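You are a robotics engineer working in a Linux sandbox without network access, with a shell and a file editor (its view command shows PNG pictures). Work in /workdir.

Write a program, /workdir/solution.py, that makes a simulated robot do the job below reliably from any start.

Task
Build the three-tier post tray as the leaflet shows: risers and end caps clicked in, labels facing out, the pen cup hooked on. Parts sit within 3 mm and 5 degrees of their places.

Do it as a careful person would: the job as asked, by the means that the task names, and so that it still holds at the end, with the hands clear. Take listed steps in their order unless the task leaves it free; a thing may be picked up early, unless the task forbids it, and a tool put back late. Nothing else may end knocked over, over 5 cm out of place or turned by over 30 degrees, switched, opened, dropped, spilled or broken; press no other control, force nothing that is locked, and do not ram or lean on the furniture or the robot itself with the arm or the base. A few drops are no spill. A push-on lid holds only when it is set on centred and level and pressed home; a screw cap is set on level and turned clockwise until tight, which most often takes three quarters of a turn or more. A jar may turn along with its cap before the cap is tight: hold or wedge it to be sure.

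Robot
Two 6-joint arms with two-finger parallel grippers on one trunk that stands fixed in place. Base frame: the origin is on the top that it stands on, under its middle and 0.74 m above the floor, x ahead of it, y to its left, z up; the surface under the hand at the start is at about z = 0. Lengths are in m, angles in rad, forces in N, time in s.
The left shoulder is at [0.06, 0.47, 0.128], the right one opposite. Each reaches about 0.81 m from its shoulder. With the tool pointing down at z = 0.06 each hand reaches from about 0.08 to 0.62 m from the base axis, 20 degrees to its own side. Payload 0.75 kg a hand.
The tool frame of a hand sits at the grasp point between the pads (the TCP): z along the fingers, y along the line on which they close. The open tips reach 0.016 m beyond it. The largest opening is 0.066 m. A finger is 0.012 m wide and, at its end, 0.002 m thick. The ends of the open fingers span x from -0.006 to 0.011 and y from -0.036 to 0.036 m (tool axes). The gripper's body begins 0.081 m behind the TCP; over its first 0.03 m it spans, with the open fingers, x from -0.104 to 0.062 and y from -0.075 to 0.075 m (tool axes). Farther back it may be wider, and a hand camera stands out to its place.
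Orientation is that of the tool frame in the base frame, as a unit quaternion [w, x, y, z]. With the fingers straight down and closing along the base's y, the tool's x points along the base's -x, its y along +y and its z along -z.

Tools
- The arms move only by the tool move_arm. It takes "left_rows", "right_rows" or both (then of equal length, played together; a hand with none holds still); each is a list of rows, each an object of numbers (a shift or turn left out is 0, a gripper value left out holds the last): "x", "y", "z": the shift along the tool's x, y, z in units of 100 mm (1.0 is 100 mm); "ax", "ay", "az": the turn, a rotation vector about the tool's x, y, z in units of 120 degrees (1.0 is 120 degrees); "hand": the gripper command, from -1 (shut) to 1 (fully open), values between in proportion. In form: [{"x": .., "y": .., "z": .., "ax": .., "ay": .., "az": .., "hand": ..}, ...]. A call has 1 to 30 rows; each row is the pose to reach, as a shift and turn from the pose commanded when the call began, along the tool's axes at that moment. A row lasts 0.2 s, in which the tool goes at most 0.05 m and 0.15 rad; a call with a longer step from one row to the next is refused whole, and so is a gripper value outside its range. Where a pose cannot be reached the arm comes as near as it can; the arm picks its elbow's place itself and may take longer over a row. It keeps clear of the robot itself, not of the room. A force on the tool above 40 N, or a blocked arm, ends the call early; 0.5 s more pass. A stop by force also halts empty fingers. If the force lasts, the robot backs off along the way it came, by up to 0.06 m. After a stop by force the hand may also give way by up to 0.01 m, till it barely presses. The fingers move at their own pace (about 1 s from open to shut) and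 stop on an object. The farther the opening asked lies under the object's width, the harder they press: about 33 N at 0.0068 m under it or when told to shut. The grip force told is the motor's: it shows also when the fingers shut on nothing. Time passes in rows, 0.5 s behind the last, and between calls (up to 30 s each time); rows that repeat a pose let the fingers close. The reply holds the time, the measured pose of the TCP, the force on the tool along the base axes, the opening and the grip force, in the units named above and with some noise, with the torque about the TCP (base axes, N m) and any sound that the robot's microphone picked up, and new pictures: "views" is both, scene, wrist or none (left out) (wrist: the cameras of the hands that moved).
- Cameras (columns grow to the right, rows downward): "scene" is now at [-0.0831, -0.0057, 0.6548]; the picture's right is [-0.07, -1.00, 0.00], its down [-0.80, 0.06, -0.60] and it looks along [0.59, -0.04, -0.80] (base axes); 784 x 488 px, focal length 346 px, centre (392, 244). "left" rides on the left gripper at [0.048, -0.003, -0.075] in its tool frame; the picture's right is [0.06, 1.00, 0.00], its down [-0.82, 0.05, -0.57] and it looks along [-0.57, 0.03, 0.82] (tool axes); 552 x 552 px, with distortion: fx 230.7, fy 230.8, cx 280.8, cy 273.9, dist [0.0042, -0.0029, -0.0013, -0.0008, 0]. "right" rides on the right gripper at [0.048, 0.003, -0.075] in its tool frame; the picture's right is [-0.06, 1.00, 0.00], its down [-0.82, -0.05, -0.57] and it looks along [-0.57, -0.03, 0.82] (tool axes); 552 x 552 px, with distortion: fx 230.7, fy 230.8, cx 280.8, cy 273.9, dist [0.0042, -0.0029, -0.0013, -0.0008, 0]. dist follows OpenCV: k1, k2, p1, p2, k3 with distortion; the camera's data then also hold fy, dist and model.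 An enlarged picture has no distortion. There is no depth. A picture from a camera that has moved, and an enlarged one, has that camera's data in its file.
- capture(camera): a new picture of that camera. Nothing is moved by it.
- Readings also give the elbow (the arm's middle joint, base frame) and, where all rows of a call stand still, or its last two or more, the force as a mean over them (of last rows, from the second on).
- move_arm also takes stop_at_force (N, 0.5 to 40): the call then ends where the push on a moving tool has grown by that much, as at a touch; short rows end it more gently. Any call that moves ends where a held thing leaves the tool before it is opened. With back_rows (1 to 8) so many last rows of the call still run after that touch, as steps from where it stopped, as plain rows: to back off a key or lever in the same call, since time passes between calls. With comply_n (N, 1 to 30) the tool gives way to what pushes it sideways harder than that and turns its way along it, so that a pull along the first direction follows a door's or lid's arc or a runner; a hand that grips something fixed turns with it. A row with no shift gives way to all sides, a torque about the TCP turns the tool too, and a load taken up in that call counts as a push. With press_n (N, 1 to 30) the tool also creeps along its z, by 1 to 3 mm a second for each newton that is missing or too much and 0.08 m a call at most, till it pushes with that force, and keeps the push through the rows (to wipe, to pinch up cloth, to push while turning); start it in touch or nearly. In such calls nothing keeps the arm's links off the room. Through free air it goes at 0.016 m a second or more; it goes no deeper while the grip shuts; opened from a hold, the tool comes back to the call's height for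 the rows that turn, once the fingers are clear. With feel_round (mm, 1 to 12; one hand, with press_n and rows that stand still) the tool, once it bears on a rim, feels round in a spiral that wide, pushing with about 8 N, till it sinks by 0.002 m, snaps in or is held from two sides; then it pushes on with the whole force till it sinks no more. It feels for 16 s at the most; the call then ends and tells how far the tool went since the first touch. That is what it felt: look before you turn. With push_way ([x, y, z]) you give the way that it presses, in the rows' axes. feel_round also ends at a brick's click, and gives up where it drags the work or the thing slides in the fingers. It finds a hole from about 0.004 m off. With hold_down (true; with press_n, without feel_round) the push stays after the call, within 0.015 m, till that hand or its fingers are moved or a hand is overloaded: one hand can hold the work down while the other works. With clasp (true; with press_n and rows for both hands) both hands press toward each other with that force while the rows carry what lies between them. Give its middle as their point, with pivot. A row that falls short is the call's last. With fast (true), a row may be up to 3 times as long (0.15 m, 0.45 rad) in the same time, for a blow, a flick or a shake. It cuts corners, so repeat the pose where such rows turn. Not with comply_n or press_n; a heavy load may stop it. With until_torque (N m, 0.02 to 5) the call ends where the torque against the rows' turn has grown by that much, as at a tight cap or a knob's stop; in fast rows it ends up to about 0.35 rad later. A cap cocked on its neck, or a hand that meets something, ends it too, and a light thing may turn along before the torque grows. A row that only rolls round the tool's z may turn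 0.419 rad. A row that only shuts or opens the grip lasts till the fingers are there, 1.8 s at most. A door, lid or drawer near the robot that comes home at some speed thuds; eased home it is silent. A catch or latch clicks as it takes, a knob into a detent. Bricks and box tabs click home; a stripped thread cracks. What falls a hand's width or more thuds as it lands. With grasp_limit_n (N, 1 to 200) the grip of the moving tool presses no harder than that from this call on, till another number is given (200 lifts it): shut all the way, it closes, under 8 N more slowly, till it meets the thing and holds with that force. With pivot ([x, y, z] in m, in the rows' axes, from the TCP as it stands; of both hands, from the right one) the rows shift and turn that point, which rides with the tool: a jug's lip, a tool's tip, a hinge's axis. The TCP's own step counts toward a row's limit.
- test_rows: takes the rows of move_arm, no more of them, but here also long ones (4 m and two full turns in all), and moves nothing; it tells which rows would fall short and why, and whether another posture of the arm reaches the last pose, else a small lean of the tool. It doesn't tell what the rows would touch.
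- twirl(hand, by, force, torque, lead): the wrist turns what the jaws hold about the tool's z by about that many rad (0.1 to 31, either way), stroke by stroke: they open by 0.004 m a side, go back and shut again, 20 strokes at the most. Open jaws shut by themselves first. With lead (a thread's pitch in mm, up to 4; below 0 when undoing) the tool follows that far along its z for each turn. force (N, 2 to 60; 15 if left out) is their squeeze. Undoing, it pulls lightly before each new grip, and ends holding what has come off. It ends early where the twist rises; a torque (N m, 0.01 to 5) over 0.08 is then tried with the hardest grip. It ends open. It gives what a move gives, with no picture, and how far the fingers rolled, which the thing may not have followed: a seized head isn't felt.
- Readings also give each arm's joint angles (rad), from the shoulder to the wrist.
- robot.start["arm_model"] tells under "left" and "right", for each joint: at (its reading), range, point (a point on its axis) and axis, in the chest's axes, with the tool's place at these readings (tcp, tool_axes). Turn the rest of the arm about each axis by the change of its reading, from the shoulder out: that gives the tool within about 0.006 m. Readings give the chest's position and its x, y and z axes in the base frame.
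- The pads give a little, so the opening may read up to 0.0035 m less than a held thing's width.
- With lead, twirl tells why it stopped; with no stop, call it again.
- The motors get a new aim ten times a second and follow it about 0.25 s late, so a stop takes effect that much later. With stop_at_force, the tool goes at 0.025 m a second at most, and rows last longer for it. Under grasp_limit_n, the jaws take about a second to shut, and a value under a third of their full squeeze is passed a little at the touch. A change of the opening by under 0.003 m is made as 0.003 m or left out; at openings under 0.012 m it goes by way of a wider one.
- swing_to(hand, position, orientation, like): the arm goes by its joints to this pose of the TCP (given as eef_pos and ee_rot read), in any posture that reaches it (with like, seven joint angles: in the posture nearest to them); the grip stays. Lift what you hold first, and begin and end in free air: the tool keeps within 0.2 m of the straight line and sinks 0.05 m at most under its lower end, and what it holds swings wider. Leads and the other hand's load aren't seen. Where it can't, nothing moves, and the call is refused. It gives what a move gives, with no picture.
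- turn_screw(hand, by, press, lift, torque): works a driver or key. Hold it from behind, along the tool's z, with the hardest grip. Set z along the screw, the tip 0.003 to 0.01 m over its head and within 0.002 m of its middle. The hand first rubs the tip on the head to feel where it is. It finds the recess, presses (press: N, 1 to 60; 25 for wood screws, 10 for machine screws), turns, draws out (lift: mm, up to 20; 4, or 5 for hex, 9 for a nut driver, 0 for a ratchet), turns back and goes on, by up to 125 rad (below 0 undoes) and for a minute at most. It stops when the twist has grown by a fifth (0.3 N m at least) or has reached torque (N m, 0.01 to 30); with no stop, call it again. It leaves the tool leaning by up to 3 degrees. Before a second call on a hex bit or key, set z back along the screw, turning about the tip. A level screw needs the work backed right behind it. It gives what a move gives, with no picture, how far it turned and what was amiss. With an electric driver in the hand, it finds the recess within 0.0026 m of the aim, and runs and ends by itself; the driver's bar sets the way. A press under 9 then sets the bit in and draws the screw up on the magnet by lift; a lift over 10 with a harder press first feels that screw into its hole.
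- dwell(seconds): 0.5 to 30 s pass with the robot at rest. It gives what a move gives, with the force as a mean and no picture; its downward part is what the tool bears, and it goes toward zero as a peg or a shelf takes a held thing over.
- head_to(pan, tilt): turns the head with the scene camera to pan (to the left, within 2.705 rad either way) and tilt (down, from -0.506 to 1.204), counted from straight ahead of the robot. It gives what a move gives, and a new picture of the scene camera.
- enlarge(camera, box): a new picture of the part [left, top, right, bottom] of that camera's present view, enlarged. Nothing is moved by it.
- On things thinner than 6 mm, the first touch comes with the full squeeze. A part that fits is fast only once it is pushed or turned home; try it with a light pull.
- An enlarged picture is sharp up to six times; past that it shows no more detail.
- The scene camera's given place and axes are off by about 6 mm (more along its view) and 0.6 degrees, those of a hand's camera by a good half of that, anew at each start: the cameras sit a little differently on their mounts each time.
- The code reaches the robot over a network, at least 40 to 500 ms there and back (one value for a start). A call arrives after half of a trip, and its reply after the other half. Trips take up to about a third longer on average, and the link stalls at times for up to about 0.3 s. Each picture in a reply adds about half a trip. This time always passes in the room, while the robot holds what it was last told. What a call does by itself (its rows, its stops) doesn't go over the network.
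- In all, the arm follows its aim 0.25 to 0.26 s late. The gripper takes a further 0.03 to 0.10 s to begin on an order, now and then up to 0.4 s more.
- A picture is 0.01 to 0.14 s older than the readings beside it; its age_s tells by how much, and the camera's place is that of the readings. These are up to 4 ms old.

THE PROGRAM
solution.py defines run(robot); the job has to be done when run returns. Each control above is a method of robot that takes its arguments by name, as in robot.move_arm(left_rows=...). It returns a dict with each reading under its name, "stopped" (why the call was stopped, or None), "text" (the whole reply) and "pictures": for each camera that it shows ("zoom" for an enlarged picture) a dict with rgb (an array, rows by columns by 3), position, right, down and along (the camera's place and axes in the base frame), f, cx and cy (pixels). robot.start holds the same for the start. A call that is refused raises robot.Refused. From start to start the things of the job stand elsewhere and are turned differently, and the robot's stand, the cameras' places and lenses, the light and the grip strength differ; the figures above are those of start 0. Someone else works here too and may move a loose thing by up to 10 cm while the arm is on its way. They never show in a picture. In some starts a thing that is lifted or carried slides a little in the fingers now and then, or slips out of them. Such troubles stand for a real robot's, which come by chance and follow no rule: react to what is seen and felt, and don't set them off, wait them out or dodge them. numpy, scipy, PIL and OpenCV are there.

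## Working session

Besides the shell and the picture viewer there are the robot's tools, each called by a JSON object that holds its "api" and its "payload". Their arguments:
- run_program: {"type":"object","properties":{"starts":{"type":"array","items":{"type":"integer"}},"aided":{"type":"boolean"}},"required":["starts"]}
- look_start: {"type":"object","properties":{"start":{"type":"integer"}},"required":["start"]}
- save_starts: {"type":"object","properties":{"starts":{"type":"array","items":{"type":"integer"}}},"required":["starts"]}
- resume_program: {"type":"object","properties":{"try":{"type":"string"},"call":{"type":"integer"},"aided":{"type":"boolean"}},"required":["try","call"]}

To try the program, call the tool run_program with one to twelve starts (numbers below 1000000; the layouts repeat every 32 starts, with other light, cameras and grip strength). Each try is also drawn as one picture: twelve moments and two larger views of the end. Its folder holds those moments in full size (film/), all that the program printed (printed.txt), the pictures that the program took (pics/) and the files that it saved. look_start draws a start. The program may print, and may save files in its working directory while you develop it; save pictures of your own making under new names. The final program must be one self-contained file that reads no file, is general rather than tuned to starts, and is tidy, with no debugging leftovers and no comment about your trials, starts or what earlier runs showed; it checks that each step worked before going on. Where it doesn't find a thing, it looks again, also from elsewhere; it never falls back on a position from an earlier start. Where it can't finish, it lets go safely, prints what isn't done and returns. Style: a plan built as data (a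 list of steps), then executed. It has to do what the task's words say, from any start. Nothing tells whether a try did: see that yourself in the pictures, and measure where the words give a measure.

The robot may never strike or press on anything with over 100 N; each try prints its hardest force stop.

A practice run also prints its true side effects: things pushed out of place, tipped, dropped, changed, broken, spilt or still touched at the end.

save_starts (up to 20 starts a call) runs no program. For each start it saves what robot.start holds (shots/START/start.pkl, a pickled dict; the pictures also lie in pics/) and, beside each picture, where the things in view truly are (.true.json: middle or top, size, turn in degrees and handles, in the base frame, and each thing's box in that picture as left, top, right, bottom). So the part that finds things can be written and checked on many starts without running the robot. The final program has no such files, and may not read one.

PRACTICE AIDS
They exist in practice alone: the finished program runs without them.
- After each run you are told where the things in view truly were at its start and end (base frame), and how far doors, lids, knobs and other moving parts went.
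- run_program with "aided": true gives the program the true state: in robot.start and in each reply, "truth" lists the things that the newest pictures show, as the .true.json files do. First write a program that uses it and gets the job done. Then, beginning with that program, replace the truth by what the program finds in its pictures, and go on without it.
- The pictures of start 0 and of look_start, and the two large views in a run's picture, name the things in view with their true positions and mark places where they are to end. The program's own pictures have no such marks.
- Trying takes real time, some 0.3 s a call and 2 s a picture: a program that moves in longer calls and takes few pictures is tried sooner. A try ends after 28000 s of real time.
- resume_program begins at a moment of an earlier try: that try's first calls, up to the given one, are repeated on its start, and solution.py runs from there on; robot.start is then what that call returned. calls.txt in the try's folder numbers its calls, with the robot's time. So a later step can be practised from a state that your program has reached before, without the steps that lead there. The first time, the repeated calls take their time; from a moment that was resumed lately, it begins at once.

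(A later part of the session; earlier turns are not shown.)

```bash
cd /workdir && cat src/c_vision.py src/d_parts.py
```

```text
# ---------------------------------------------------------------- fitting shapes to pictures

class Frame:
    """A pose that rides on a parent frame (None: the table). With a shape, it is a thing that shows."""

    def __init__(self, name, local, parent=None, shape=None, shiny=False):
        self.name, self.local, self.parent, self.shape, self.shiny = name, local, parent, shape, shiny
        self.lost = False

    @property
    def known(self):
        return not self.lost and (self.parent is None or self.parent.known)

    @property
    def world(self):
        return self.local if self.parent is None else self.parent.world @ self.local

    def put(self, world, parent=None):
        self.parent = parent
        self.local = world if parent is None else inv(parent.world) @ world

    def rides(self, other):
        return self is other or (self.parent is not None and self.parent.rides(other))


class View:
    """An undistorted picture, the frame of its camera, and the pixels that the robot itself covers."""

    def __init__(self, picture, camera):
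        self.camera, self.rgb = camera, np.ascontiguousarray(picture["rgb"])
        self.f = float(picture["f"])
        self.centre = np.array([picture["cx"] - 0.5, picture["cy"] - 0.5])
        self.size = np.array(self.rgb.shape[1::-1])
        if picture.get("dist") is not None:
            lens = np.array([[self.f, 0, self.centre[0]], [0, picture["fy"], self.centre[1]], [0, 0, 1]])
            plain = np.array([[self.f, 0, self.centre[0]], [0, self.f, self.centre[1]], [0, 0, 1]])
            maps = cv2.initUndistortRectifyMap(lens, np.array(picture["dist"], float), None, plain,
                                               tuple(self.size), cv2.CV_32FC1)
            self.rgb = cv2.remap(self.rgb, *maps, cv2.INTER_CUBIC, borderMode=cv2.BORDER_REPLICATE)
        self.covered = np.zeros(self.rgb.shape[:2], np.uint8)
        self.blurred = {}

    def tones(self, blur):
        if blur not in self.blurred:
            self.blurred[blur] = cv2.GaussianBlur(self.rgb.astype(np.float32), (0, 0), blur)
        return self.blurred[blur]

    def pixels(self, points):
        local = apply(inv(self.camera.world), points)
        depth = local[..., 2:]
        return local[..., :2] / np.maximum(depth, 1e-4) * self.f + self.centre, depth[..., 0]

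    def rays(self, pixels):
        flat = (np.asarray(pixels, float) - self.centre) / self.f
        return np.concatenate([flat, np.ones_like(flat[..., :1])], -1) @ self.camera.world[:3, :3].T

    def on_level(self, pixels, height):
        eye, rays = self.camera.world[:3, 3], self.rays(pixels)
        return eye + rays * ((height - eye[2]) / rays[..., 2:])

    def clear(self, pixels, margin=2):
        inside = ((pixels >= margin) & (pixels < self.size - 1 - margin)).all(-1)
        whole = np.clip(np.rint(pixels), 0, self.size - 1).astype(int)
        return inside & (self.covered[whole[..., 1], whole[..., 0]] == 0)

    def sample(self, image, pixels):
        pixels = np.asarray(pixels, np.float32)
        grid = pixels.reshape(len(pixels), -1, 2)
        values = cv2.remap(image, grid[..., 0], grid[..., 1], cv2.INTER_LINEAR, borderMode=cv2.BORDER_REPLICATE)
        return values.reshape(pixels.shape[:-1] + image.shape[2:])

    def bounds(self, thing):
        pixels, depth = self.pixels(apply(thing.world, thing.shape.corners))
        if depth.max() < 0.01:
            return np.full(2, -2.0), np.full(2, -1.0)
        if depth.min() < 0.01:
            return np.zeros(2), self.size * 1.0
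        return pixels.min(0), pixels.max(0)

    def shows(self, thing):
        low, high = self.bounds(thing)
        return bool((high > 0).all() and (low < self.size).all())

    def render(self, things, pixels):
        """Thing number (-1: none), solid number, depth and expected colour at these pixels."""
        eye, rays = self.camera.world[:3, 3], self.rays(pixels)
        count = len(pixels)
        which, solid, depth = np.full(count, -1), np.zeros(count, int), np.full(count, np.inf)
        colour = np.tile(np.array(TABLE_RGB, float), (count, 1))
        for number, thing in enumerate(things):
            low, high = self.bounds(thing)
            at = np.nonzero(((pixels >= low) & (pixels <= high)).all(1))[0]
            if len(at):
                world = thing.world
                hit, owner, normal = thing.shape.cast(apply(inv(world), eye), rays[at] @ world[:3, :3])
                nearer = hit < depth[at]
                at, owner = at[nearer], owner[nearer]
                which[at], solid[at], depth[at] = number, owner, hit[nearer]
                side = thing.shape.side[owner]
                light = side + (1 - side) * np.clip(normal[nearer] @ world[2, :3], -0.3, 1)
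                colour[at] = thing.shape.rgb[owner] * light[:, None]
        return which, solid, depth, colour


def tone(rgb):
    return np.sqrt(np.maximum(rgb, 0) + 8)


class Edges:
    """The edges that some things should show in a view, each with the colour steps found across it."""

    STEPS = 15

    def __init__(self, view, things, wanted, scale):
        self.view, self.things, self.scale = view, [t for t in things if view.shows(t)], scale
        self.count = 0
        camera = view.camera.world
        eye = camera[:3, 3]
        found = []
        for number, thing in enumerate(self.things):
            if thing in wanted:
                world = thing.world
                points, tangents, solids = thing.shape.edges(apply(inv(world), eye), (3.5 + 1.2 * scale) / view.f)
                found.append((points, apply(world, points), tangents @ world[:3, :3].T, solids,
                              np.full(len(points), number)))
        if not found:
            return
        local, points, tangents, solids, owners = (np.concatenate(part) for part in zip(*found))
        pixels, depth = view.pixels(points)
        along = view.pixels(points + tangents * 1e-4)[0] - pixels
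        along /= np.linalg.norm(along, axis=1)[:, None] + 1e-12
        across = along[:, ::-1] * (1, -1)
        probe = 0.2 + 0.7 * scale
        keep = np.nonzero((depth > 0.02) & view.clear(pixels + across * 2 * probe) &
                          view.clear(pixels - across * 2 * probe))[0]
        if not len(keep):
            return
        offsets = np.array([-0.1, 0.1, -probe, probe])[:, None, None]
        which, solid, hit, colour = view.render(self.things, (pixels[keep] + offsets * across[keep]).reshape(-1, 2))
        which, solid, hit = which.reshape(4, -1), solid.reshape(4, -1), hit.reshape(4, -1)
        colour = tone(colour).reshape(4, -1, 3)
        step = colour[3] - colour[2]
        contrast = np.linalg.norm(step, axis=1)
        shiny = np.array([t.shiny for t in self.things] + [False])[which[2:]].any(0)
        mine = which == owners[keep]
        seen = (hit[:2] > depth[keep] * (1 - 2 / view.f) - 0.3 * MM).all(0)
        seen &= (mine[:2] & (solid[:2] == solids[keep])).any(0) & mine[2:].any(0)
        seen &= (((colour[1] - colour[0]) * step).sum(1) > 0.6 * contrast) & (contrast > 0.9)
        seen &= (mine[2:] | (hit[2:] > depth[keep] - 4 * MM)).all(0)
        keep = keep[seen]
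        self.count = len(keep)
        if not self.count:
            return
        self.local, self.owners, self.solids = local[keep], owners[keep], solids[keep]
        self.pixels, self.across = pixels[keep], across[keep]
        self.outline = (which[0] != which[1])[seen]
        self.spots = np.arange(-self.STEPS, self.STEPS + 1) * scale * 0.4
        image = view.tones(round(0.3 + 0.45 * scale, 2))
        strip = self.pixels[:, None] + self.spots[:, None] * self.across[:, None]
        values = sum(view.sample(image, strip + k * (1 + 0.4 * scale) * along[keep][:, None]) for k in (-1, 0, 1)) / 3
        middle = values[:, self.STEPS - 5:self.STEPS + 6].mean(1, keepdims=True)
        values = values ** 2 / (2 * middle.clip(1))
        slopes = np.zeros_like(values)
        slopes[:, 1:-1] = (values[:, 2:] - values[:, :-2]) / tone(middle)
        way = (step / (contrast[:, None] + 1e-9))[seen]
        ahead = np.einsum("nsc,nc->ns", slopes, way)
        whole = np.linalg.norm(slopes, axis=2)
        answer = np.where(shiny[seen, None], whole * 0.6, ahead * np.clip(ahead / (whole + 1e-9), 0, 1) ** 2)
        left, middle, right = answer[:, :-2], answer[:, 1:-1], answer[:, 2:]
        peak = (middle > left) & (middle >= right) & view.clear(strip[:, 1:-1], 0)
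        peak[:, [0, -1]] = False
        expected = np.where(shiny, 2.0, contrast)[seen, None]
        self.strength = np.where(peak, np.clip((middle - 0.25) / (0.4 * expected), 0, 1), 0)
        self.places = self.spots[1:-1] + 0.2 * scale * (left - right) / np.minimum(left - 2 * middle + right, -1e-9) * peak
        self.trust = np.clip(expected[:, 0] / 5, 0.25, 1) * np.where(self.outline, 1, 0.6)

    def points(self):
        worlds = np.array([t.world for t in self.things])[self.owners]
        return np.einsum("nij,nj->ni", worlds[:, :3, :3], self.local) + worlds[:, :3, 3]

    def match(self, spread):
        """How far each edge lies from the steps near it, and how well it is matched (0 to 1)."""
        points = self.points()
        pixels, depth = self.view.pixels(points)
        gaps = self.places - ((pixels - self.pixels) * self.across).sum(1)[:, None]
        weights = self.strength * np.exp(-0.5 * (gaps / spread) ** 2)
        total = weights.sum(1)
        return points, pixels, depth, (weights * gaps).sum(1) / (total + 1e-9), weights.max(1)

    def equations(self, spread):
        """For each thing, the normal equations of its small motion against the camera, in the table's axes."""
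        points, pixels, depth, gap, quality = self.match(spread)
        slant = -((pixels - self.view.centre) * self.across).sum(1) / self.view.f
        push = np.column_stack([self.across, slant]) @ self.view.camera.world[:3, :3].T * (self.view.f / depth[:, None])
        rows = np.hstack([push, np.cross(points, push)])
        weight = self.trust * quality / (quality + 0.15) * np.minimum(self.strength.max(1) * 2, 1) / self.scale ** 2
        for number in np.unique(self.owners):
            mine = self.owners == number
            weighted = rows[mine].T * weight[mine]
            matrix = weighted @ rows[mine]
            soften = np.linalg.inv(np.eye(6) + matrix * doubt(0.12, 0.12, 0, 0) ** 2)
            yield self.things[number], soften @ matrix, soften @ weighted @ gap[mine]

    def support(self, thing):
        """Weighted number of a thing's edge points that should show, and of those that do."""
        if not self.count or thing not in self.things:
            return 0.0, 0.0
        mine = self.owners == self.things.index(thing)
        quality = self.match(1.0 * self.scale)[4]
        return float(self.trust[mine].sum()), float((self.trust * quality)[mine].sum())


class World:
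    """All frames, with the joint covariance of their small errors along and about their own axes."""

    def __init__(self):
        self.frames, self.spread, self.edges = [], np.zeros((0, 0)), []

    @property
    def things(self):
        return [frame for frame in self.frames if frame.shape and frame.known]

    def add(self, frame, unsure, axes=None):
        self.frames.append(frame)
        self.spread = np.pad(self.spread, (0, 6))
        self.loosen(frame, unsure, axes)
        return frame

    def slot(self, frame):
        first = 6 * self.frames.index(frame)
        return slice(first, first + 6)

    def loosen(self, frame, unsure, axes=None):
        """Adds doubt, given in the axes of a pose or else in those of the table."""
        turn = np.kron(np.eye(2), frame.world[:3, :3].T @ (np.eye(3) if axes is None else axes[:3, :3]))
        at = self.slot(frame)
        self.spread[at, at] += turn * unsure ** 2 @ turn.T

    def put(self, frame, where, parent, unsure, axes=None):
        frame.put(where, parent)
        frame.lost = False
        self.spread[self.slot(frame)] = self.spread[:, self.slot(frame)] = 0
        self.loosen(frame, unsure, axes)

    def turn(self, frame, motion):
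        """Turns a frame about its own origin, keeping its doubt."""
        at, back = self.slot(frame), np.kron(np.eye(2), motion[:3, :3].T)
        frame.local = frame.local @ motion
        self.spread[at] = back @ self.spread[at]
        self.spread[:, at] = self.spread[:, at] @ back.T

    def saved(self):
        return [(frame.local, frame.parent, frame.lost) for frame in self.frames], self.spread.copy()

    def restore(self, saved):
        for frame, state in zip(self.frames, saved[0]):
            frame.local, frame.parent, frame.lost = state
        self.spread = saved[1].copy()

    def lever(self, frame):
        """How the errors of all frames move this one."""
        rows = np.zeros((6, len(self.spread)))
        while frame is not None:
            world, part = frame.world, rows[:, self.slot(frame)]
            part[:3, :3] = part[3:, 3:] = world[:3, :3]
            part[:3, 3:] = np.cross(world[:3, 3], world[:3, :3].T).T
            frame = frame.parent
        return rows

    def unsure(self, thing, other):
        """Largest standard deviation of a corner of the thing as seen from the other frame."""
        lever = self.lever(thing) - self.lever(other)
        spread = lever @ self.spread @ lever.T
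        rows = np.array([np.hstack([np.eye(3), np.cross(corner, np.eye(3))])
                         for corner in apply(thing.world, thing.shape.corners)])
        return math.sqrt(max(np.einsum("kij,jl,kil->ki", rows, spread, rows).max(), 0))

    def fit(self, views, wanted, coarsest, scenery=None):
        """Moves the frames until the edges of the wanted things lie on the colour steps in the views."""
        starts, size = [frame.local for frame in self.frames], len(self.spread)
        drift, spread, scenery = np.zeros(size), self.spread, scenery or self.things
        for scale in np.geomspace(max(coarsest, 1), 1, 2 + round(math.log(max(coarsest, 1), 2))):
            self.edges = [edges for edges in (Edges(view, scenery, wanted, scale) for view in views) if edges.count]
            if not self.edges:
                break
            levers = {frame: self.lever(frame) for frame in [*wanted, *(view.camera for view in views)]}
            for width in (2.5, 1.7, 1.2, 0.9, 0.8):
                parts = [(levers[thing] - levers[edges.view.camera], matrix, pull)
                         for edges in self.edges for thing, matrix, pull in edges.equations(width * scale)]
                lever = np.vstack([part[0] for part in parts])
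                matrix, pull = block_diag(*(part[1] for part in parts)), np.concatenate([part[2] for part in parts])
                cross = self.spread @ lever.T
                gain = np.linalg.solve(np.eye(len(pull)) + lever @ cross @ matrix, cross.T).T
                drift = gain @ (pull + matrix @ (lever @ drift))
                for frame, start, part in zip(self.frames, starts, drift.reshape(-1, 6)):
                    frame.local = start @ untwist(part) if part.any() else start
            spread = self.spread - gain @ matrix @ cross.T
        self.spread = (spread + spread.T) / 2

    def support(self, *things):
        """After a fit: how many edge points of these things should show, and the share of them that does."""
        due, met = np.sum([(0, 0)] + [edges.support(thing) for edges in self.edges for thing in things], axis=0)
        return float(due), float(met / max(due, 1e-9))


def doubt(level, height, tilt, turn):
    """Standard deviations in mm and degrees as a six-vector."""
    return np.array([level * MM, level * MM, height * MM, tilt * DEG, tilt * DEG, turn * DEG])


def camera_pose(picture):
    axes = np.column_stack([picture["right"], picture["down"], picture["along"]])
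    u, _, v = np.linalg.svd(axes)
    return pose(u @ v, picture["position"])


# ---------------------------------------------------------------- the parts of the kit

BOSSES = ((122, -62), (122, 62), (-122, 62), (-122, -62))
TRAY_HEIGHT, RISER_LENGTH, PEG_LENGTH, FOOT_HEIGHT, RACK_HEIGHT = 32, 55, 11, 3, 16
RACK_HOLES = [(x, 112.5 - 45 * k) for x in (24, -24) for k in range(6)]
STAND_SLOTS, GUIDES = (-15.5, 15.5), (-37, 37)


def tray_shape(rgb, foot=0, guides=()):
    """Origin under the middle of the floor; the low front wall is at -y."""
    shape = Shape().box((-113, 113), (-80, 80), (0, 3), np.array(rgb) * 0.9, 0.67)
    shape.box((-113, 113), (-80, -77), (3, 22), rgb).box((-113, 113), (77, 80), (3, TRAY_HEIGHT), rgb)
    for side in (-1, 1):
        shape.box((side * 110, side * 113), (-77, 77), (3, TRAY_HEIGHT), rgb)
    for x, y in BOSSES:
        shape.cone(x, y, (-foot, TRAY_HEIGHT), (10, 10), rgb)
        shape.cone(x, y, (TRAY_HEIGHT, TRAY_HEIGHT + 0.02), (4.6, 4.6), HOLE)
    for x in guides:
        for side in (-1, 1):
            shape.box((x + side * 3.5, x + side * 5), (71, 77), (3, TRAY_HEIGHT), rgb)
            shape.box((x + side * 3.5, x + side * 5), (-77, -71), (3, 22), rgb)
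    return shape.done()


def peg(shape, root, way, rgb):
    neck, tip = root + way * (PEG_LENGTH - 3), root + way * PEG_LENGTH
    shape.cone(0, 0, (root, neck)[::way], (3.9, 3.9), rgb)
    return shape.cone(0, 0, (neck, tip)[::way], (3.9, 1.9)[::way], rgb)


def riser_shape():
    """Origin in the middle, axis along z."""
    half = RISER_LENGTH / 2
    return peg(peg(Shape().cone(0, 0, (-half, half), (8, 8), STEEL), half, 1, STEEL), -half, -1, STEEL).done()


def cap_shape():
    """Origin where the peg leaves the head."""
    shape = Shape().cone(0, 0, (0, 10.5), (10, 10), SOOT).cone(0, 0, (10.5, 15.5), (10, 7), SOOT)
    return peg(shape, 0, -1, SOOT).done()


def label_shape(rgb):
    """Origin under the middle of its slot; the text is at -y."""
    shape = Shape().box((-27, 27), (-4, 4), (14, 28), rgb).box((-26.7, 26.7), (-2, 2), (0.3, 14), np.array(rgb) * 0.25)
    return shape.box((-27, 27), (-4, -2), (0, 14), rgb).box((-27, 27), (2, 4), (0, 14), rgb).done()


def divider_shape():
    return Shape().box((-1.5, 1.5), (-76, 76), (0, 44), WHITE, 0.55).done()


def cup_shape():
    """Origin under the middle of its body; the hook is at -x."""
    shape = Shape().box((-19.3, 19.3), (-23.5, 23.5), (1, 2), HOLE).box((-19.3, 19.3), (-23.5, 23.5), (0, 1), GREY)
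    for a in (-1, 1):
        shape.box((a * 19.3, a * 21.3), (-23, 23), (0, 70), GREY, trim=0.1)
        shape.box((-19, 19), (a * 23.5, a * 25.5), (0, 70), GREY, trim=0.1)
        for b in (-1, 1):
            shape.cone(a * 19.2, b * 23.4, (0, 69.9), (2.1, 2.1), GREY)
    shape.box((-30.3, -21.3), (-18, 18), (67.4, 70), GREY)
    return shape.box((-30.3, -27.3), (-18, 18), (51.5, 70), GREY).done()


def rack_shape():
    return Shape().box((-40, 40), (-130, 130), (0, RACK_HEIGHT), WOOD).done()


def stand_shape():
    """Origin between the two slots for the dividers."""
    shape = Shape().box((-59.4, 25.6), (-130, 130), (0, 5), WOOD).box((-48.3, -44.9), (-125, 125), (5, 28.5), WOOD)
    for x in STAND_SLOTS:
        for side in (-1, 1):
            shape.box((x + side * 1.8, x + side * 5.9), (-60, 60), (5, 18.4), WOOD)
    return shape.done()


def plan_shape():
    """The view from above on the leaflet. Origin in the middle of the board's lower edge; the print is at -x."""
    return Shape().box((-0.2, 0), (-142, -48), (13, 81), ORANGE).done()


def board_shape():
    return Shape().box((0.1, 20), (-213, 213), (0, 306), WHITE).done()


@dataclass(eq=False)
class Kind:
    """How a kind of thing lies, is held and is fitted. Lengths in mm.

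    rests: its turns at rest on a level top, the usual one first. turns: motions that map it on itself.
    holds: grasp point, heading of the closing line less 90 degrees, width, and how much worse the hold is;
    from 1 on, a hold serves only to move the part. tilt: the hand's best slant.
    keys: points that have to meet their seat, within slack (x, y). entry: the way from first touch to home.
    push: force (N) through the grip at home.
    """

    rests: tuple = (rz(0),)
    turns: tuple = (rz(0),)
    holds: tuple = ()
    tilt: float = 0.0
    keys: tuple = ()
    slack: tuple = (0.9, 0.9)
    entry: float = PEG_LENGTH
    push: float = 0.0


SPINS = tuple(rz(k * 15 * DEG) for k in range(24))
QUARTER, OVER = math.pi / 2, rx(math.pi)
FIXED, LEAFLET = Kind(), Kind(rests=(ry(0.515),))
TRAY = Kind(holds=(((0, -78.5, 17), 0, 3, 0), ((0, 78.5, 23), 0, 3, 0), ((-111.5, 0, 23), 90, 3, 0.4),
                   ((111.5, 0, 23), 90, 3, 0.4)), keys=tuple((x, y, 0) for x, y in BOSSES), slack=(1.3, 1.3), push=5)
RISER = Kind(rests=(rx(QUARTER),), turns=SPINS + tuple(turn @ OVER for turn in SPINS), holds=(((0, 0, 16), 0, 16, 0),),
             tilt=0.5, keys=((0, 0, -RISER_LENGTH / 2 - PEG_LENGTH),), push=17)
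CAP = Kind(rests=(rx(QUARTER), OVER), turns=SPINS, holds=(((0, 0, 6), 0, 20, 0), ((0, 0, -8), 0, 7.8, 1.5)), tilt=0.4,
           keys=((0, 0, -PEG_LENGTH),), push=17)
LABEL = Kind(rests=(rz(0), rx(QUARTER), rx(-QUARTER), OVER), holds=(((0, 0, 21), 0, 8, 0), ((0, 0, 14), 90, 54, 1)),
             tilt=0.2, keys=((-27, 0, 0), (27, 0, 0)), slack=(1.5, 0.7), entry=14, push=6)
DIVIDER = Kind(rests=(ry(QUARTER),), turns=(rz(0), rz(math.pi)), holds=(((0, 0, 35), 90, 3, 0),),
               keys=((0, -76, 0), (0, 76, 0)), slack=(1.2, 0.8), entry=29, push=5)
CUP = Kind(rests=(rz(0), rx(QUARTER), rx(-QUARTER), ry(QUARTER), ry(-QUARTER + 0.13), OVER),
           holds=(((0, 0, 58), 0, 51, 0), ((20.3, 0, 62), 90, 2, 0.3), ((0, -24.5, 62), 0, 2, 0.4),
                  ((0, 24.5, 62), 0, 2, 0.4), ((0, 0, 32), 0, 51, 1), ((0, 0, 28), 90, 42.6, 1)),
           keys=((-29, -18, 51.5), (-29, 18, 51.5)), slack=(0.9, 1.5), entry=16)


class Part(Frame):
    """A thing on the table, with its main colour and the range of brightness in which that shows."""

    def __init__(self, name, kind, shape, rgb, light=(0.45, 1.35)):
        super().__init__(name, np.eye(4), None, shape, kind is RISER)
        self.kind, self.rgb, self.light = kind, rgb, light
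        self.lost, self.read, self.clicked, self.fitted = True, kind is not LABEL, False, False
        self.backdrop, self.origin, self.searches = None, None, 0

    def resting(self, turn, middle, level=0.0):
        """Its pose with this turn on a level, its middle over the given point."""
        x, y, _ = middle - apply(turn, self.shape.middle)
        return shift(x, y, level - min(apply(turn, self.shape.hull)[:, 2].min(), 0)) @ turn

    @property
    def middle(self):
        return apply(self.world, self.shape.middle)


def kit():
    """All things of the job by name, in the order in which they are looked for."""
    parts = [Part("blue tray", TRAY, tray_shape(BLUE), BLUE), Part("orange tray", TRAY, tray_shape(ORANGE, 0, GUIDES), ORANGE),
             Part("black tray", TRAY, tray_shape(BLACK, FOOT_HEIGHT), BLACK, (0.15, 1.35)),
             Part("leaflet", LEAFLET, plan_shape(), ORANGE, (0.4, 1.1)),
             Part("rack", FIXED, rack_shape(), WOOD), Part("stand", FIXED, stand_shape(), WOOD)]
    for number, (x, y) in enumerate(RACK_HOLES):
        if number < 8:
            part = Part(f"riser {number + 1}", RISER, riser_shape(), STEEL, (0.4, 1.5))
        else:
            part = Part(f"end cap {number - 7}", CAP, cap_shape(), SOOT, (0.25, 2.0))
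        part.local, part.parent, part.lost = place(x, y, RACK_HEIGHT + RISER_LENGTH / 2 * (number < 8)), parts[4], False
        parts.append(part)
    for number, x in enumerate(STAND_SLOTS):
        part = Part(f"divider {number + 1}", DIVIDER, divider_shape(), WHITE, (0.4, 1.3))
        part.local, part.parent, part.lost = place(x, 0, 5), parts[5], False
        parts.append(part)
    parts.append(Part("pen cup", CUP, cup_shape(), GREY, (0.3, 1.15)))
    parts += [Part(name + " label", LABEL, label_shape(rgb), rgb)
              for name, rgb in (("green", GREEN), ("yellow", YELLOW), ("red", RED))]
    return {part.name: part for part in parts}
```

```bash
cd /workdir && cat src/e_arm.py src/f_cell.py
```

```text
# ---------------------------------------------------------------- arms

LINKS = (((0, 0, 0), 2), ((0, 0, 0), 1), ((0.0596, 0, 0.3), 1), ((0, 0, 0.3), 2), ((0, 0, 0), 1), ((0, 0, 0), 2))
TOOL = shift(0, 0, 0.1997)
LOWEST = np.array([-2.0, -1.2, 0.25, -1.9, 0.3, -2.85])
HIGHEST = np.array([2.0, 1.17, 2.7, 1.9, 2.12, 2.85])
WIDEST = 0.066


def chain(foot, joints):
    """The frames of the six links."""
    frames = []
    for (offset, axis), angle in zip(LINKS, joints):
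        link = spin(axis, angle)
        link[:3, 3] = offset
        foot = foot @ link
        frames.append(foot)
    return frames


def jacobian(foot, joints):
    frames = chain(foot, joints)
    axes = np.array([frame[:3, axis] for frame, (_, axis) in zip(frames, LINKS)])
    levers = (frames[-1] @ TOOL)[:3, 3] - np.array([frame[:3, 3] for frame in frames])
    return np.vstack([np.cross(axes, levers).T, axes.T])


def solve(wrists):
    """Joint angles, elbow up, that give the last link these poses over the foot; not a number out of reach."""
    x, y, z = np.moveaxis(wrists[..., :3, 3], -1, 0)
    upper, fore, crook = math.hypot(0.0596, 0.3), 0.3, math.atan2(0.0596, 0.3)
    cosine = (x * x + y * y + z * z - upper ** 2 - fore ** 2) / (2 * upper * fore)
    bend, waist = np.arccos(np.where(np.abs(cosine) <= 1, cosine, np.nan)), np.arctan2(y, x)
    shoulder = np.arctan2(np.hypot(x, y), z) - np.arctan2(fore * np.sin(bend), upper + fore * cosine) - crook
    pitch = shoulder + bend + crook
    a, b, c, d = np.cos(waist), np.sin(waist), np.cos(pitch), np.sin(pitch)
    back = np.stack([a * c, b * c, -d, -b, a, 0 * a, a * d, b * d, c], -1).reshape(np.shape(x) + (3, 3))
    rest = back @ wrists[..., :3, :3]
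    return np.stack([waist, shoulder, bend + crook, np.arctan2(rest[..., 1, 2], rest[..., 0, 2]),
                     np.arccos(np.clip(rest[..., 2, 2], -1, 1)), np.arctan2(rest[..., 2, 1], -rest[..., 2, 0])], -1)


FINGER_LINES = np.array([[[-15.2, 3.45, -18.1], [-2.8, 0, 16.7]], [[-2.8, 0, 16.7], [5.2, 0, 16.7]],
                         [[5.95, 3.0, 19.1], [13.4, 16.5, -15.4]]]) * MM
FINGER_HULL = np.array([[5.2, 0, 16.7], [5.2, 2, 16.7], [-2.8, 0, 16.7], [-29, 6.5, -50], [-16, 6, -69], [24, 5, -44],
                        [26, 23, -43], [19, 26, -58], [17, 26, -69], [15, 18, -20]]) * MM
FINGER_CUTS = np.array([[-69, -17, 18, 6, 26], [-46, -28, 26, 5, 23], [-17, -15, 14, 2, 16], [16.5, -3, 5.2, 0, 2]]) * MM
FINGER_DOTS = np.array([(x, y, z) for z in np.array([16.5, 11, 6, 0, -6, -12, -18, -26, -35, -46, -58, -69]) * MM
                        for cut in [[np.interp(z, FINGER_CUTS[:, 0], column) for column in FINGER_CUTS.T[1:]]]
                        for x in np.linspace(*cut[:2], 3 if z > 0.008 else 5) for y in cut[2:]])
PALM_BOXES = np.array([[[-104, -28, -125], [62, 28, -81]], [[-30, -75, -115], [30, 75, -81]],
                       [[36, -24, -95], [64, 24, -64]]]) * MM
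PALM_DOTS = np.vstack([lattice(low + 0.012, high - 0.012, 0.022) for low, high in PALM_BOXES])
LIMBS = ((0, (0, 0, -0.09), (0, 0, 0), 0.07), (1, (0, 0, 0), (0, 0, 0.29), 0.05), (2, (0, 0, 0), (0, 0, 0.15), 0.05),
         (3, (0, 0, -0.12), (0, 0, 0), 0.045), (5, (0, 0, 0.03), (0, 0, 0.07), 0.05))
STIFFNESS = np.array([43.0, 200.0, 210.0, 15.0, 66.0, 10.0])
MASSES = ((1, (0.02, 0, 0.2), 0.8), (3, (0, 0, -0.12), 0.9), (5, (0, 0, 0.1), 1.0))
SAG = np.array([0.0, 0.0025, 0.0018, 0.021, 0.015, 0.0])
PLAY = np.array([0.0044, 0.004, 0.0042, 0.0026, 0.0023, 0.005])
PARKED = np.array([0.0, -0.6, 1.75, 0.0, 1.9, 0.0])


def strain(joints):
    """How awkward a posture is."""
    margin = np.minimum(joints - LOWEST, HIGHEST - joints)
    return ((0.45 / (joints[..., 2] - 0.19)) ** 2 + (0.3 / joints[..., 4]) ** 2 + ((0.05 / margin) ** 2).sum(-1) +
            0.15 * joints[..., 3] ** 2 + 0.03 * joints[..., 5] ** 2)


def fingers(points, opening):
    return [points * (1, side, 1) + (0, side * opening / 2, 0) for side in (-1, 1)]


class Stopped(Exception):
    """A step went wrong and has to be begun anew."""


class Blocked(Stopped):
    """A step cannot be done the way it was begun."""


class Link:
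    """The line to the robot. It hands each reply's readings to the arms and counts the clicks that are heard."""

    def __init__(self, robot):
        self.robot, self.arms, self.clicks = robot, [], 0

    def call(self, name, **arguments):
        reply = getattr(self.robot, name)(**arguments)
        self.clicks += any(word in str(reply.get("heard")) for word in ("snap", "click"))
        for arm in self.arms:
            if arm.side + "_eef_pos" in reply:
                arm.read(reply)
        return reply


class Arm:
    """One arm: its readings, where its links truly are, and its moves."""

    def __init__(self, link, world, side):
        self.link, self.world, self.side, robot = link, world, side, link.robot
        sign = 1 if side == "right" else -1
        self.signs = np.array([sign, 1, 1, sign, 1, sign])
        self.mount = shift(*np.add(robot.start["chest position"], (0.06, -sign * 0.47, 0)))
        self.joints, self.links, self.held, self.grasp, self.gripped = np.zeros(6), [], None, None, 0.0
        self.foot = frame = world.add(Frame(side + " foot", self.mount), doubt(1.5, 1.5, 0.1, 0.1))
        for (offset, axis), unsure in zip(LINKS, (0.015, 0.012, 0.012, 0.03, 0.03, 0.04)):
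            frame = Frame(side + " link", shift(*offset), frame)
            self.links.append(world.add(frame, np.eye(6)[3 + axis] * unsure, frame.world))
        self.hand = world.add(Frame(side + " hand", TOOL, frame), doubt(1.5, 1.5, 0.4, 0.4))
        self.read(robot.start)
        self.lens = inv(self.nominal(self.joints)) @ camera_pose(robot.start["pictures"][side])
        self.camera = world.add(Frame(side + " camera", self.lens, self.hand), np.zeros(6))
        self.aim, self.anchored, self.trim, self.stick, self.load = self.joints, False, np.zeros(6), np.zeros(6), 0.0

    def nominal(self, joints):
        return chain(self.mount, joints)[-1] @ TOOL

    @property
    def parked(self):
        return np.abs(self.joints - PARKED).max() < 0.1

    @property
    def holding(self):
        return self.opening > max(self.gripped - 0.004, 0.45 * self.gripped)

    @property
    def offsets(self):
        """True joint angles less the readings."""
        angles = [math.atan2(link.local[(axis + 2) % 3, (axis + 1) % 3], link.local[(axis + 1) % 3, (axis + 1) % 3])
                  for link, (_, axis) in zip(self.links, LINKS)]
        return wrap(angles - self.joints)

    def read(self, reply):
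        joints = np.delete(reply[self.side + "_joint angles"], 2) * self.signs
        w, x, y, z = reply[self.side + "_ee_rot"]
        tool = self.nominal(joints)
        miss = np.concatenate([reply[self.side + "_eef_pos"] - tool[:3, 3],
                               rotvec(Rotation.from_quat([x, y, z, w]).as_matrix() @ tool[:3, :3].T)])
        weight = np.repeat([5, 0.6], 3)
        rows = jacobian(self.mount, joints) * weight[:, None]
        joints = joints + np.linalg.solve(rows.T @ rows + np.eye(6), rows.T @ (miss * weight))
        travel = min(norm(joints - self.joints), 0.5)
        for link, (_, axis), change, slack in zip(self.links, LINKS, joints - self.joints, (1, 1, 1, 2, 2, 2)):
            link.local = link.local @ spin(axis, change)
            if travel > 0.002:
                self.world.loosen(link, np.eye(6)[3 + axis] * slack * (0.001 + 0.004 * travel ** 0.5), link.world)
        self.joints, self.opening = joints, reply[self.side + "_opening"]
        self.force, self.squeeze = np.array(reply[self.side + "_force"]), reply[self.side + "_grip_force"]

    def solve(self, tools, spare=0.0):
        """The readings at which the hand truly has these poses; not a number out of the joints' range."""
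        joints = solve(inv(self.foot.local) @ tools @ inv(self.hand.local)) - self.offsets
        return np.where(((joints > LOWEST - spare) & (joints < HIGHEST + spare)).all(-1, keepdims=True), joints, np.nan)

    def reach(self, tool):
        joints = self.solve(tool, 0.04)
        if np.isnan(joints).any():
            raise Stopped(f"the {self.side} arm cannot reach that far")
        return joints

    def balls(self, joints, opening):
        """The hand's true pose at these readings, and centres and radii of balls that fill the arm."""
        frames = chain(self.foot.local, joints + self.offsets)
        tool = frames[-1] @ self.hand.local
        parts = [(apply(tool, np.vstack(fingers(FINGER_DOTS, opening))), 0.0), (apply(tool, PALM_DOTS), 0.018)]
        parts += [(apply(frames[link], np.linspace(a, b, 2 + int(norm(np.subtract(a, b)) / 0.04))), radius)
                  for link, a, b, radius in LIMBS[1:]]
        return tool, np.vstack([p for p, _ in parts]), np.concatenate([np.full(len(p), r) for p, r in parts])

    def cover(self, view):
        """Marks the pixels that this arm may hide."""
        hand, own = self.hand.world, view.camera is self.camera
        hulls = [apply(hand, hull) for hull in fingers(FINGER_HULL, self.opening)]
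        if own:
            hulls.append(apply(hand, [[x, y, z] for x, z in ((-0.02, -0.069), (0, -0.085)) for y in (-0.2, 0.2)]))
        else:
            hulls += [apply(hand, lattice(low, high, 1)) for low, high in PALM_BOXES]
            ball = np.array([unit(way) for way in lattice((-1, -1, -1), (1, 1, 1), 1)])
            hulls += [np.vstack([apply(self.links[link].world, end + ball * radius) for end in (a, b)])
                      for link, a, b, radius in LIMBS]
            hulls.append(apply(self.foot.world, np.vstack([RING * 0.112 - (0, 0, z) for z in (0.128, 0.11)])))
        mask = np.zeros_like(view.covered)
        for hull in hulls:
            pixels, depth = view.pixels(hull)
            if own or depth.min() > 0.02:
                cv2.fillConvexPoly(mask, cv2.convexHull(np.rint(np.clip(pixels, -2e4, 2e4)).astype(np.int32)), 1)
        width = 2 * int(1 + view.f * (0.0065 if own else 0.004)) + 1
        view.covered |= cv2.dilate(mask, np.ones((width, width), np.uint8))

    def find_fingers(self, view):
        """Sets the camera's place on the hand by the outline of the open fingers; tells how well that matched."""
        points, tangents = [], []
        for side, lines in zip((-1, 1), fingers(FINGER_LINES, self.opening)):
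            for (a, b), count in zip(lines, (14, 7, 14)):
                points.append(a + np.linspace(0.12, 0.88, count)[:, None] * (b - a))
                tangents.append(np.tile((b - a) * side, (count, 1)))
        points, tangents = np.vstack(points), np.vstack(tangents)

        def placed(change):
            return shift(*change[:3]) @ self.lens @ pose(rot(change[3:]))

        def pixels(change, places=points):
            local = apply(inv(placed(change)), places)
            return local[..., :2] / local[..., 2:] * view.f + view.centre

        change, grey = np.zeros(6), view.tones(0.7).mean(2)
        along = pixels(change, points + tangents * 0.001) - pixels(change)
        across = (along / np.linalg.norm(along, axis=1)[:, None])[:, ::-1] * (1, -1)
        for step, count in ((2, 6), (0.7, 3)):
            tries = lattice(*(np.full(3, k * count * step * MM) for k in (-1, 1)), step * MM * 1.001)
            at = pixels(change, points - tries[:, None])
            rise = view.sample(tone(grey), at + across * step * 2) - view.sample(tone(grey), at - across * step * 2)
            change[:3] += tries[np.clip(rise, -1, 3).sum(1).argmax()]
        for width in (3, 2, 1.5):
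            spots = np.arange(-width, width + 0.01, 0.1)[:, None]
            strip = pixels(change)[:, None] + across[:, None] * spots
            rise = view.sample(grey, strip + across[:, None] / 2) - view.sample(grey, strip - across[:, None] / 2)
            found, weight = strip[np.arange(len(strip)), rise.argmax(1)], np.clip(rise.max(1) / 15, 0, 1)
            change = least_squares(lambda x: np.concatenate([
                np.arcsinh(((pixels(x) - found) * across).sum(1) * weight / 0.3), x[:3] / 0.004, x[3:] / 0.005]),
                change, x_scale=0.001).x
        match = np.mean((np.abs(((pixels(change) - found) * across).sum(1)) < 0.6) & (weight > 0.5))
        return match, placed(change)

    def rows(self, aims):
        """Joint aims through the given ones, close enough to each other for one row each."""
        result, last = [], self.aim
        for aim in aims:
            ways = [self.nominal(joints) for joints in np.linspace(last, aim, 7)]
            steps = np.array([twist(inv(a) @ b) for a, b in zip(ways, ways[1:])])
            longest = max(np.linalg.norm(steps[:, :3], axis=1).max() / 0.042,
                          np.linalg.norm(steps[:, 3:], axis=1).max() / 0.135)
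            result += list(np.linspace(last, aim, 2 + int(6 * longest))[1:])
            last = aim
        return result

    def anchor(self):
        """Makes the commanded pose known again. Rows are given from it, and a stop changes it."""
        self.aim, self.anchored = self.balance(self.joints)[0], True
        tool = self.nominal(self.aim)
        x, y, z, w = Rotation.from_matrix(tool[:3, :3]).as_quat()
        try:
            self.link.call("swing_to", hand=self.side, position=tool[:3, 3].tolist(), orientation=[w, x, y, z],
                      like=np.insert(self.joints * self.signs, 2, 0).tolist())
        except self.link.robot.Refused:
            self.aim = self.joints

    def play(self, aims, opening=None):
        """Runs through joint aims."""
        if not self.anchored:
            self.anchor()
        aims = self.rows(aims)
        for first in range(0, len(aims), 30):
            start, rows = inv(self.nominal(self.aim)), []
            for aim in aims[first:first + 30]:
                step = twist(start @ self.nominal(aim)) / np.repeat([0.1, 120 * DEG], 3)
                rows.append(dict(zip(("x", "y", "z", "ax", "ay", "az"), step.tolist())))
                if opening is not None:
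                    rows[-1]["hand"] = float(np.clip(2 * opening / WIDEST - 1, -1, 1))
            reply = self.link.call("move_arm", **{self.side + "_rows": rows})
            self.aim = aim
            if reply["stopped"]:
                self.aim, self.anchored = self.joints, False
                raise Stopped(f"the {self.side} arm stopped: {reply['stopped']}")

    def balance(self, joints):
        """The aim that just bears the arm's weight at these readings, and how far past it each joint gives way."""
        frames, weights = chain(self.mount, joints), np.zeros(6)
        loads = list(MASSES)
        if self.held:
            loads.append((5, apply(TOOL @ self.held.local, self.held.shape.middle), 2 * self.load))
        for link, point, mass in loads:
            x, y, _ = apply(frames[link], point)
            for k, (frame, (_, axis)) in enumerate(zip(frames[:link + 1], LINKS)):
                weights[k] += 9.81 * mass * ((x - frame[0, 3]) * frame[1, axis] - (y - frame[1, 3]) * frame[0, axis])
        return joints + self.trim - SAG * weights, PLAY + self.stick + 0.001 * np.abs(weights)

    def follow(self, path, opening=None, learn=0.4):
        """Runs through joint readings, aiming past each joint's play, and learns from where the arm comes to rest."""
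        middle, play = self.balance(self.joints)
        aims, way = [], np.clip((self.aim - middle) / play, -1, 1)
        for last, joints in zip([self.joints, *path], path):
            way = np.where(np.abs(joints - last) > 0.0006, np.sign(joints - last), way * 0.3)
            middle, play = self.balance(joints)
            aims.append(middle + way * play)
        self.play(aims + aims[-1:], opening)
        miss = path[-1] - self.joints
        if learn:
            far = norm((jacobian(self.mount, self.joints) @ miss)[:3]) > 0.004
            self.trim = np.clip(self.trim + (0.75 if far else learn) * miss * (np.abs(way) > 0.5), -0.04, 0.04)
            self.stick = np.clip(self.stick + 0.1 * way * np.clip(miss, -0.006, 0.006), -0.0015, 0.003)

    def line(self, tool, gap=0.012):
        """Joint readings along the straight way to a true pose of the hand."""
        start = self.hand.world
        count = 1 + int(norm(tool[:3, 3] - start[:3, 3]) / gap)
        return [self.reach(blend(start, tool, (k + 1) / count)) for k in range(count)]

    def move(self, tool, opening=None, learn=0.3, gap=0.012):
        self.follow(self.line(tool, gap), opening, learn)

    def grip(self, opening):
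        if not self.anchored:
            self.anchor()
        self.play([self.aim] * 3, opening)

    def push(self, forces, point, joints=None):
        """Presses down at a point with one force after the other, from these readings."""
        joints = self.joints if joints is None else joints
        torques = jacobian(self.mount, joints).T @ np.concatenate([-UP, np.cross(point - self.hand.world[:3, 3], -UP)])
        middle, play = self.balance(joints)
        aims = [middle + torques * force / STIFFNESS + np.clip(torques * force / (STIFFNESS * play), -1, 1) * play
                for force in forces]
        self.play(aims + aims[-1:])

    def relax(self, opening=None):
        self.play([self.balance(self.joints)[0]] * 2, opening)

# ---------------------------------------------------------------- both arms, the cameras and the room

class Cell:
    """The robot with what it knows of the table: looks, and moves clear of everything."""

    def __init__(self, robot):
        self.link, self.world = Link(robot), World()
        self.arms = self.link.arms = [Arm(self.link, self.world, side) for side in ("left", "right")]
        self.head = self.world.add(Frame("head", camera_pose(robot.start["pictures"]["scene"])), np.zeros(6))
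        self.eye = self.world.add(Frame("eye", np.eye(4), self.head), doubt(7, 7, 0.7, 0.7))
        room = Shape().box((-150, 60), (-60, 60), (0, 30), GREY).box((-150, 35), (-35, 35), (0, 700), GREY)
        for side in (-1, 1):
            room.box((-50, 165), (side * 365, side * 575), (0, 25), GREY)
            room.box((-20, 135), (side * 395, side * 545), (0, 170), GREY)
        self.parts = kit()
        for part in self.parts.values():
            self.world.add(part, doubt(0.5, 0.3, 0.8, 0.5))
        self.board = Frame("leaflet's board", np.eye(4), self.parts["leaflet"], board_shape())
        wall = Shape().box((190, 300), (-1100, 1100), (0, 900), WHITE).done()
        self.fixtures = [Frame("robot", np.eye(4), None, room.done()), self.board,
                         Frame("wall", inv(LEAFLET.rests[0]), self.board, wall)]
        self.overview, self.gains = None, {}

    def other(self, arm):
        return self.arms[1 - self.arms.index(arm)]

    def view(self, picture, camera):
        view = View(picture, camera)
        for arm in self.arms:
            arm.cover(view)
        return view

    def capture(self, arm=None):
        name = arm.side if arm else "scene"
        reply = self.link.call("capture", camera=name)
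        if not arm:
            self.head.local = camera_pose(reply["pictures"][name])
        view = self.view(reply["pictures"][name], arm.camera if arm else self.eye)
        if not arm:
            self.overview = view
        return view

    def enlarge(self, view, points, most=5.0):
        """A closer picture, from the camera of the view, that holds these points."""
        pixels = np.clip(view.pixels(points)[0], 0, view.size)
        zoom = np.clip((view.size / (np.ptp(pixels, axis=0) + 16)).min(), 1.01, most)
        size = np.rint(view.size / zoom)
        corner = np.clip(np.rint((pixels.min(0) + pixels.max(0) - size) / 2), 0, view.size - size)
        name = next((arm.side for arm in self.arms if arm.camera is view.camera), "scene")
        reply = self.link.call("enlarge", camera=name, box=[int(k) for k in (*corner, *(corner + size))])
        return self.view(reply["pictures"]["zoom"], view.camera)

    def fit(self, views, focus):
        """Fits all that shows, leaving out what does not match; tells the share of matched edges of each focus."""
        world = self.world
        wanted = [thing for thing in world.things if any(view.shows(thing) for view in views)]
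        for thing in wanted:
            world.loosen(thing, doubt(0.1, 0.05, 0.03, 0.03) * (1 if thing.parent is None else 0.3))
        coarsest = 1.0
        for view in views:
            for thing in focus:
                depth = view.pixels(apply(thing.world, thing.shape.middle))[1]
                coarsest = max(coarsest, 0.45 * world.unsure(thing, view.camera) * view.f / max(depth, 0.06))
        saved = world.saved()
        world.fit(views, wanted, min(coarsest, 12))
        support = {thing: world.support(thing) for thing in wanted}
        matched = [thing for thing, (due, share) in support.items() if share > 0.15 or due < 8]
        if len(matched) < len(wanted):
            world.restore(saved)
            world.fit(views, matched, min(coarsest, 12))
        return [support.get(thing, (0, 0)) for thing in focus]

    def look(self, arm, *focus):
        return self.fit([self.capture(arm)], focus)

    def close_up(self, *things):
        return self.enlarge(self.overview, np.vstack([apply(thing.world, thing.shape.corners) for thing in things]))

    def watch(self, *focus):
        return self.fit([self.close_up(*focus)], focus)

    def clearance(self, arm, joints, opening, held=None, skip=()):
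        """Least gap between the arm, with a held (shape, pose in the hand), and all things but the skipped ones."""
        tool, centres, radii = arm.balls(joints, opening)
        limbs = len(centres) - len(FINGER_DOTS) * 2 - len(PALM_DOTS)
        own = np.arange(len(centres)) >= len(centres) - limbs
        if held:
            dots = apply(tool @ held[1], held[0].dots)
            centres, radii = np.vstack([centres, dots]), np.append(radii, np.zeros(len(dots)))
            own = np.append(own, np.zeros(len(dots), bool))
        least = min((centres[:, 2] - radii).min(), 0.05)
        for thing in self.world.things + self.fixtures:
            if thing in skip or thing.rides(arm.hand) or not thing.known:
                continue
            local, shape = apply(inv(thing.world), centres), thing.shape
            near = np.maximum(shape.least - local, local - shape.most).max(1) - radii < least
            if thing is self.fixtures[0]:
                near &= ~own
            if near.any():
                least = min(least, (shape.distance(local[near]) - radii[near]).min())
        other = self.other(arm)
        _, others, sizes = other.balls(other.joints, other.opening)
        gaps = np.linalg.norm(centres[::3, None] - others[::3], axis=2) - radii[::3, None] - sizes[::3]
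        return min(least, gaps.min() - 0.03)

    def route(self, arm, goal, opening):
        """Joint readings of a free way to the goal, by way of raised postures where needed."""
        held = arm.held and (arm.held.shape, arm.held.local)

        def gap(joints):
            return self.clearance(arm, joints, opening, held)

        def free(first, second):
            count = 2 + int(np.abs((second - first) * (0.7, 0.7, 0.5, 0.2, 0.25, 0.2)).sum() / 0.025)
            return all(gap(joints) >= min([0.022] + [room - 0.3 * abs(room) - 0.001 + 0.03 * norm(joints - end)
                                                     for end, room in ends])
                       for joints in np.linspace(first, second, count + 1)[1:])

        def ladder(joints):
            """Postures one above the other: straight up as far as the arm reaches, then leaning back."""
            rungs = [joints]
            for rise in (0.035, 0.04, 0.05, 0.06, 0.07):
                upright = arm.solve(shift(z=rise) @ arm.balls(rungs[-1], 0)[0], 0.04)
                back = np.clip(rungs[-1] + rise * np.array([0, -2.5, 0.5, 0, 2, 0]), LOWEST - 0.04, HIGHEST + 0.04)
                tries = [upright, back] if upright[2] > 0.6 else [back]
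                rung = next((rung for rung in tries if free(rungs[-1], rung)), None)
                if rung is None:
                    break
                rungs.append(rung)
            return rungs

        ends = [(joints, gap(joints)) for joints in (arm.joints, goal)]
        if free(arm.joints, goal):
            return [goal]
        ups, downs = ladder(arm.joints), ladder(goal)
        for a, b in sorted(np.ndindex(len(ups), len(downs)), key=sum)[1:]:
            if free(ups[a], downs[b]):
                return ups[1:a + 1] + downs[b::-1]
        if free(ups[-1], PARKED) and free(PARKED, downs[-1]):
            return ups[1:] + [PARKED] + downs[::-1]
        raise Stopped(f"no free way for the {arm.side} arm")

    def travel(self, arm, goal, opening=None):
        other = self.other(arm)
        if not other.parked and goal is not PARKED:
            self.travel(other, PARKED)
        if not arm.anchored:
            arm.anchor()
        arm.follow(self.route(arm, goal, max(arm.opening, opening or 0)), opening)
```

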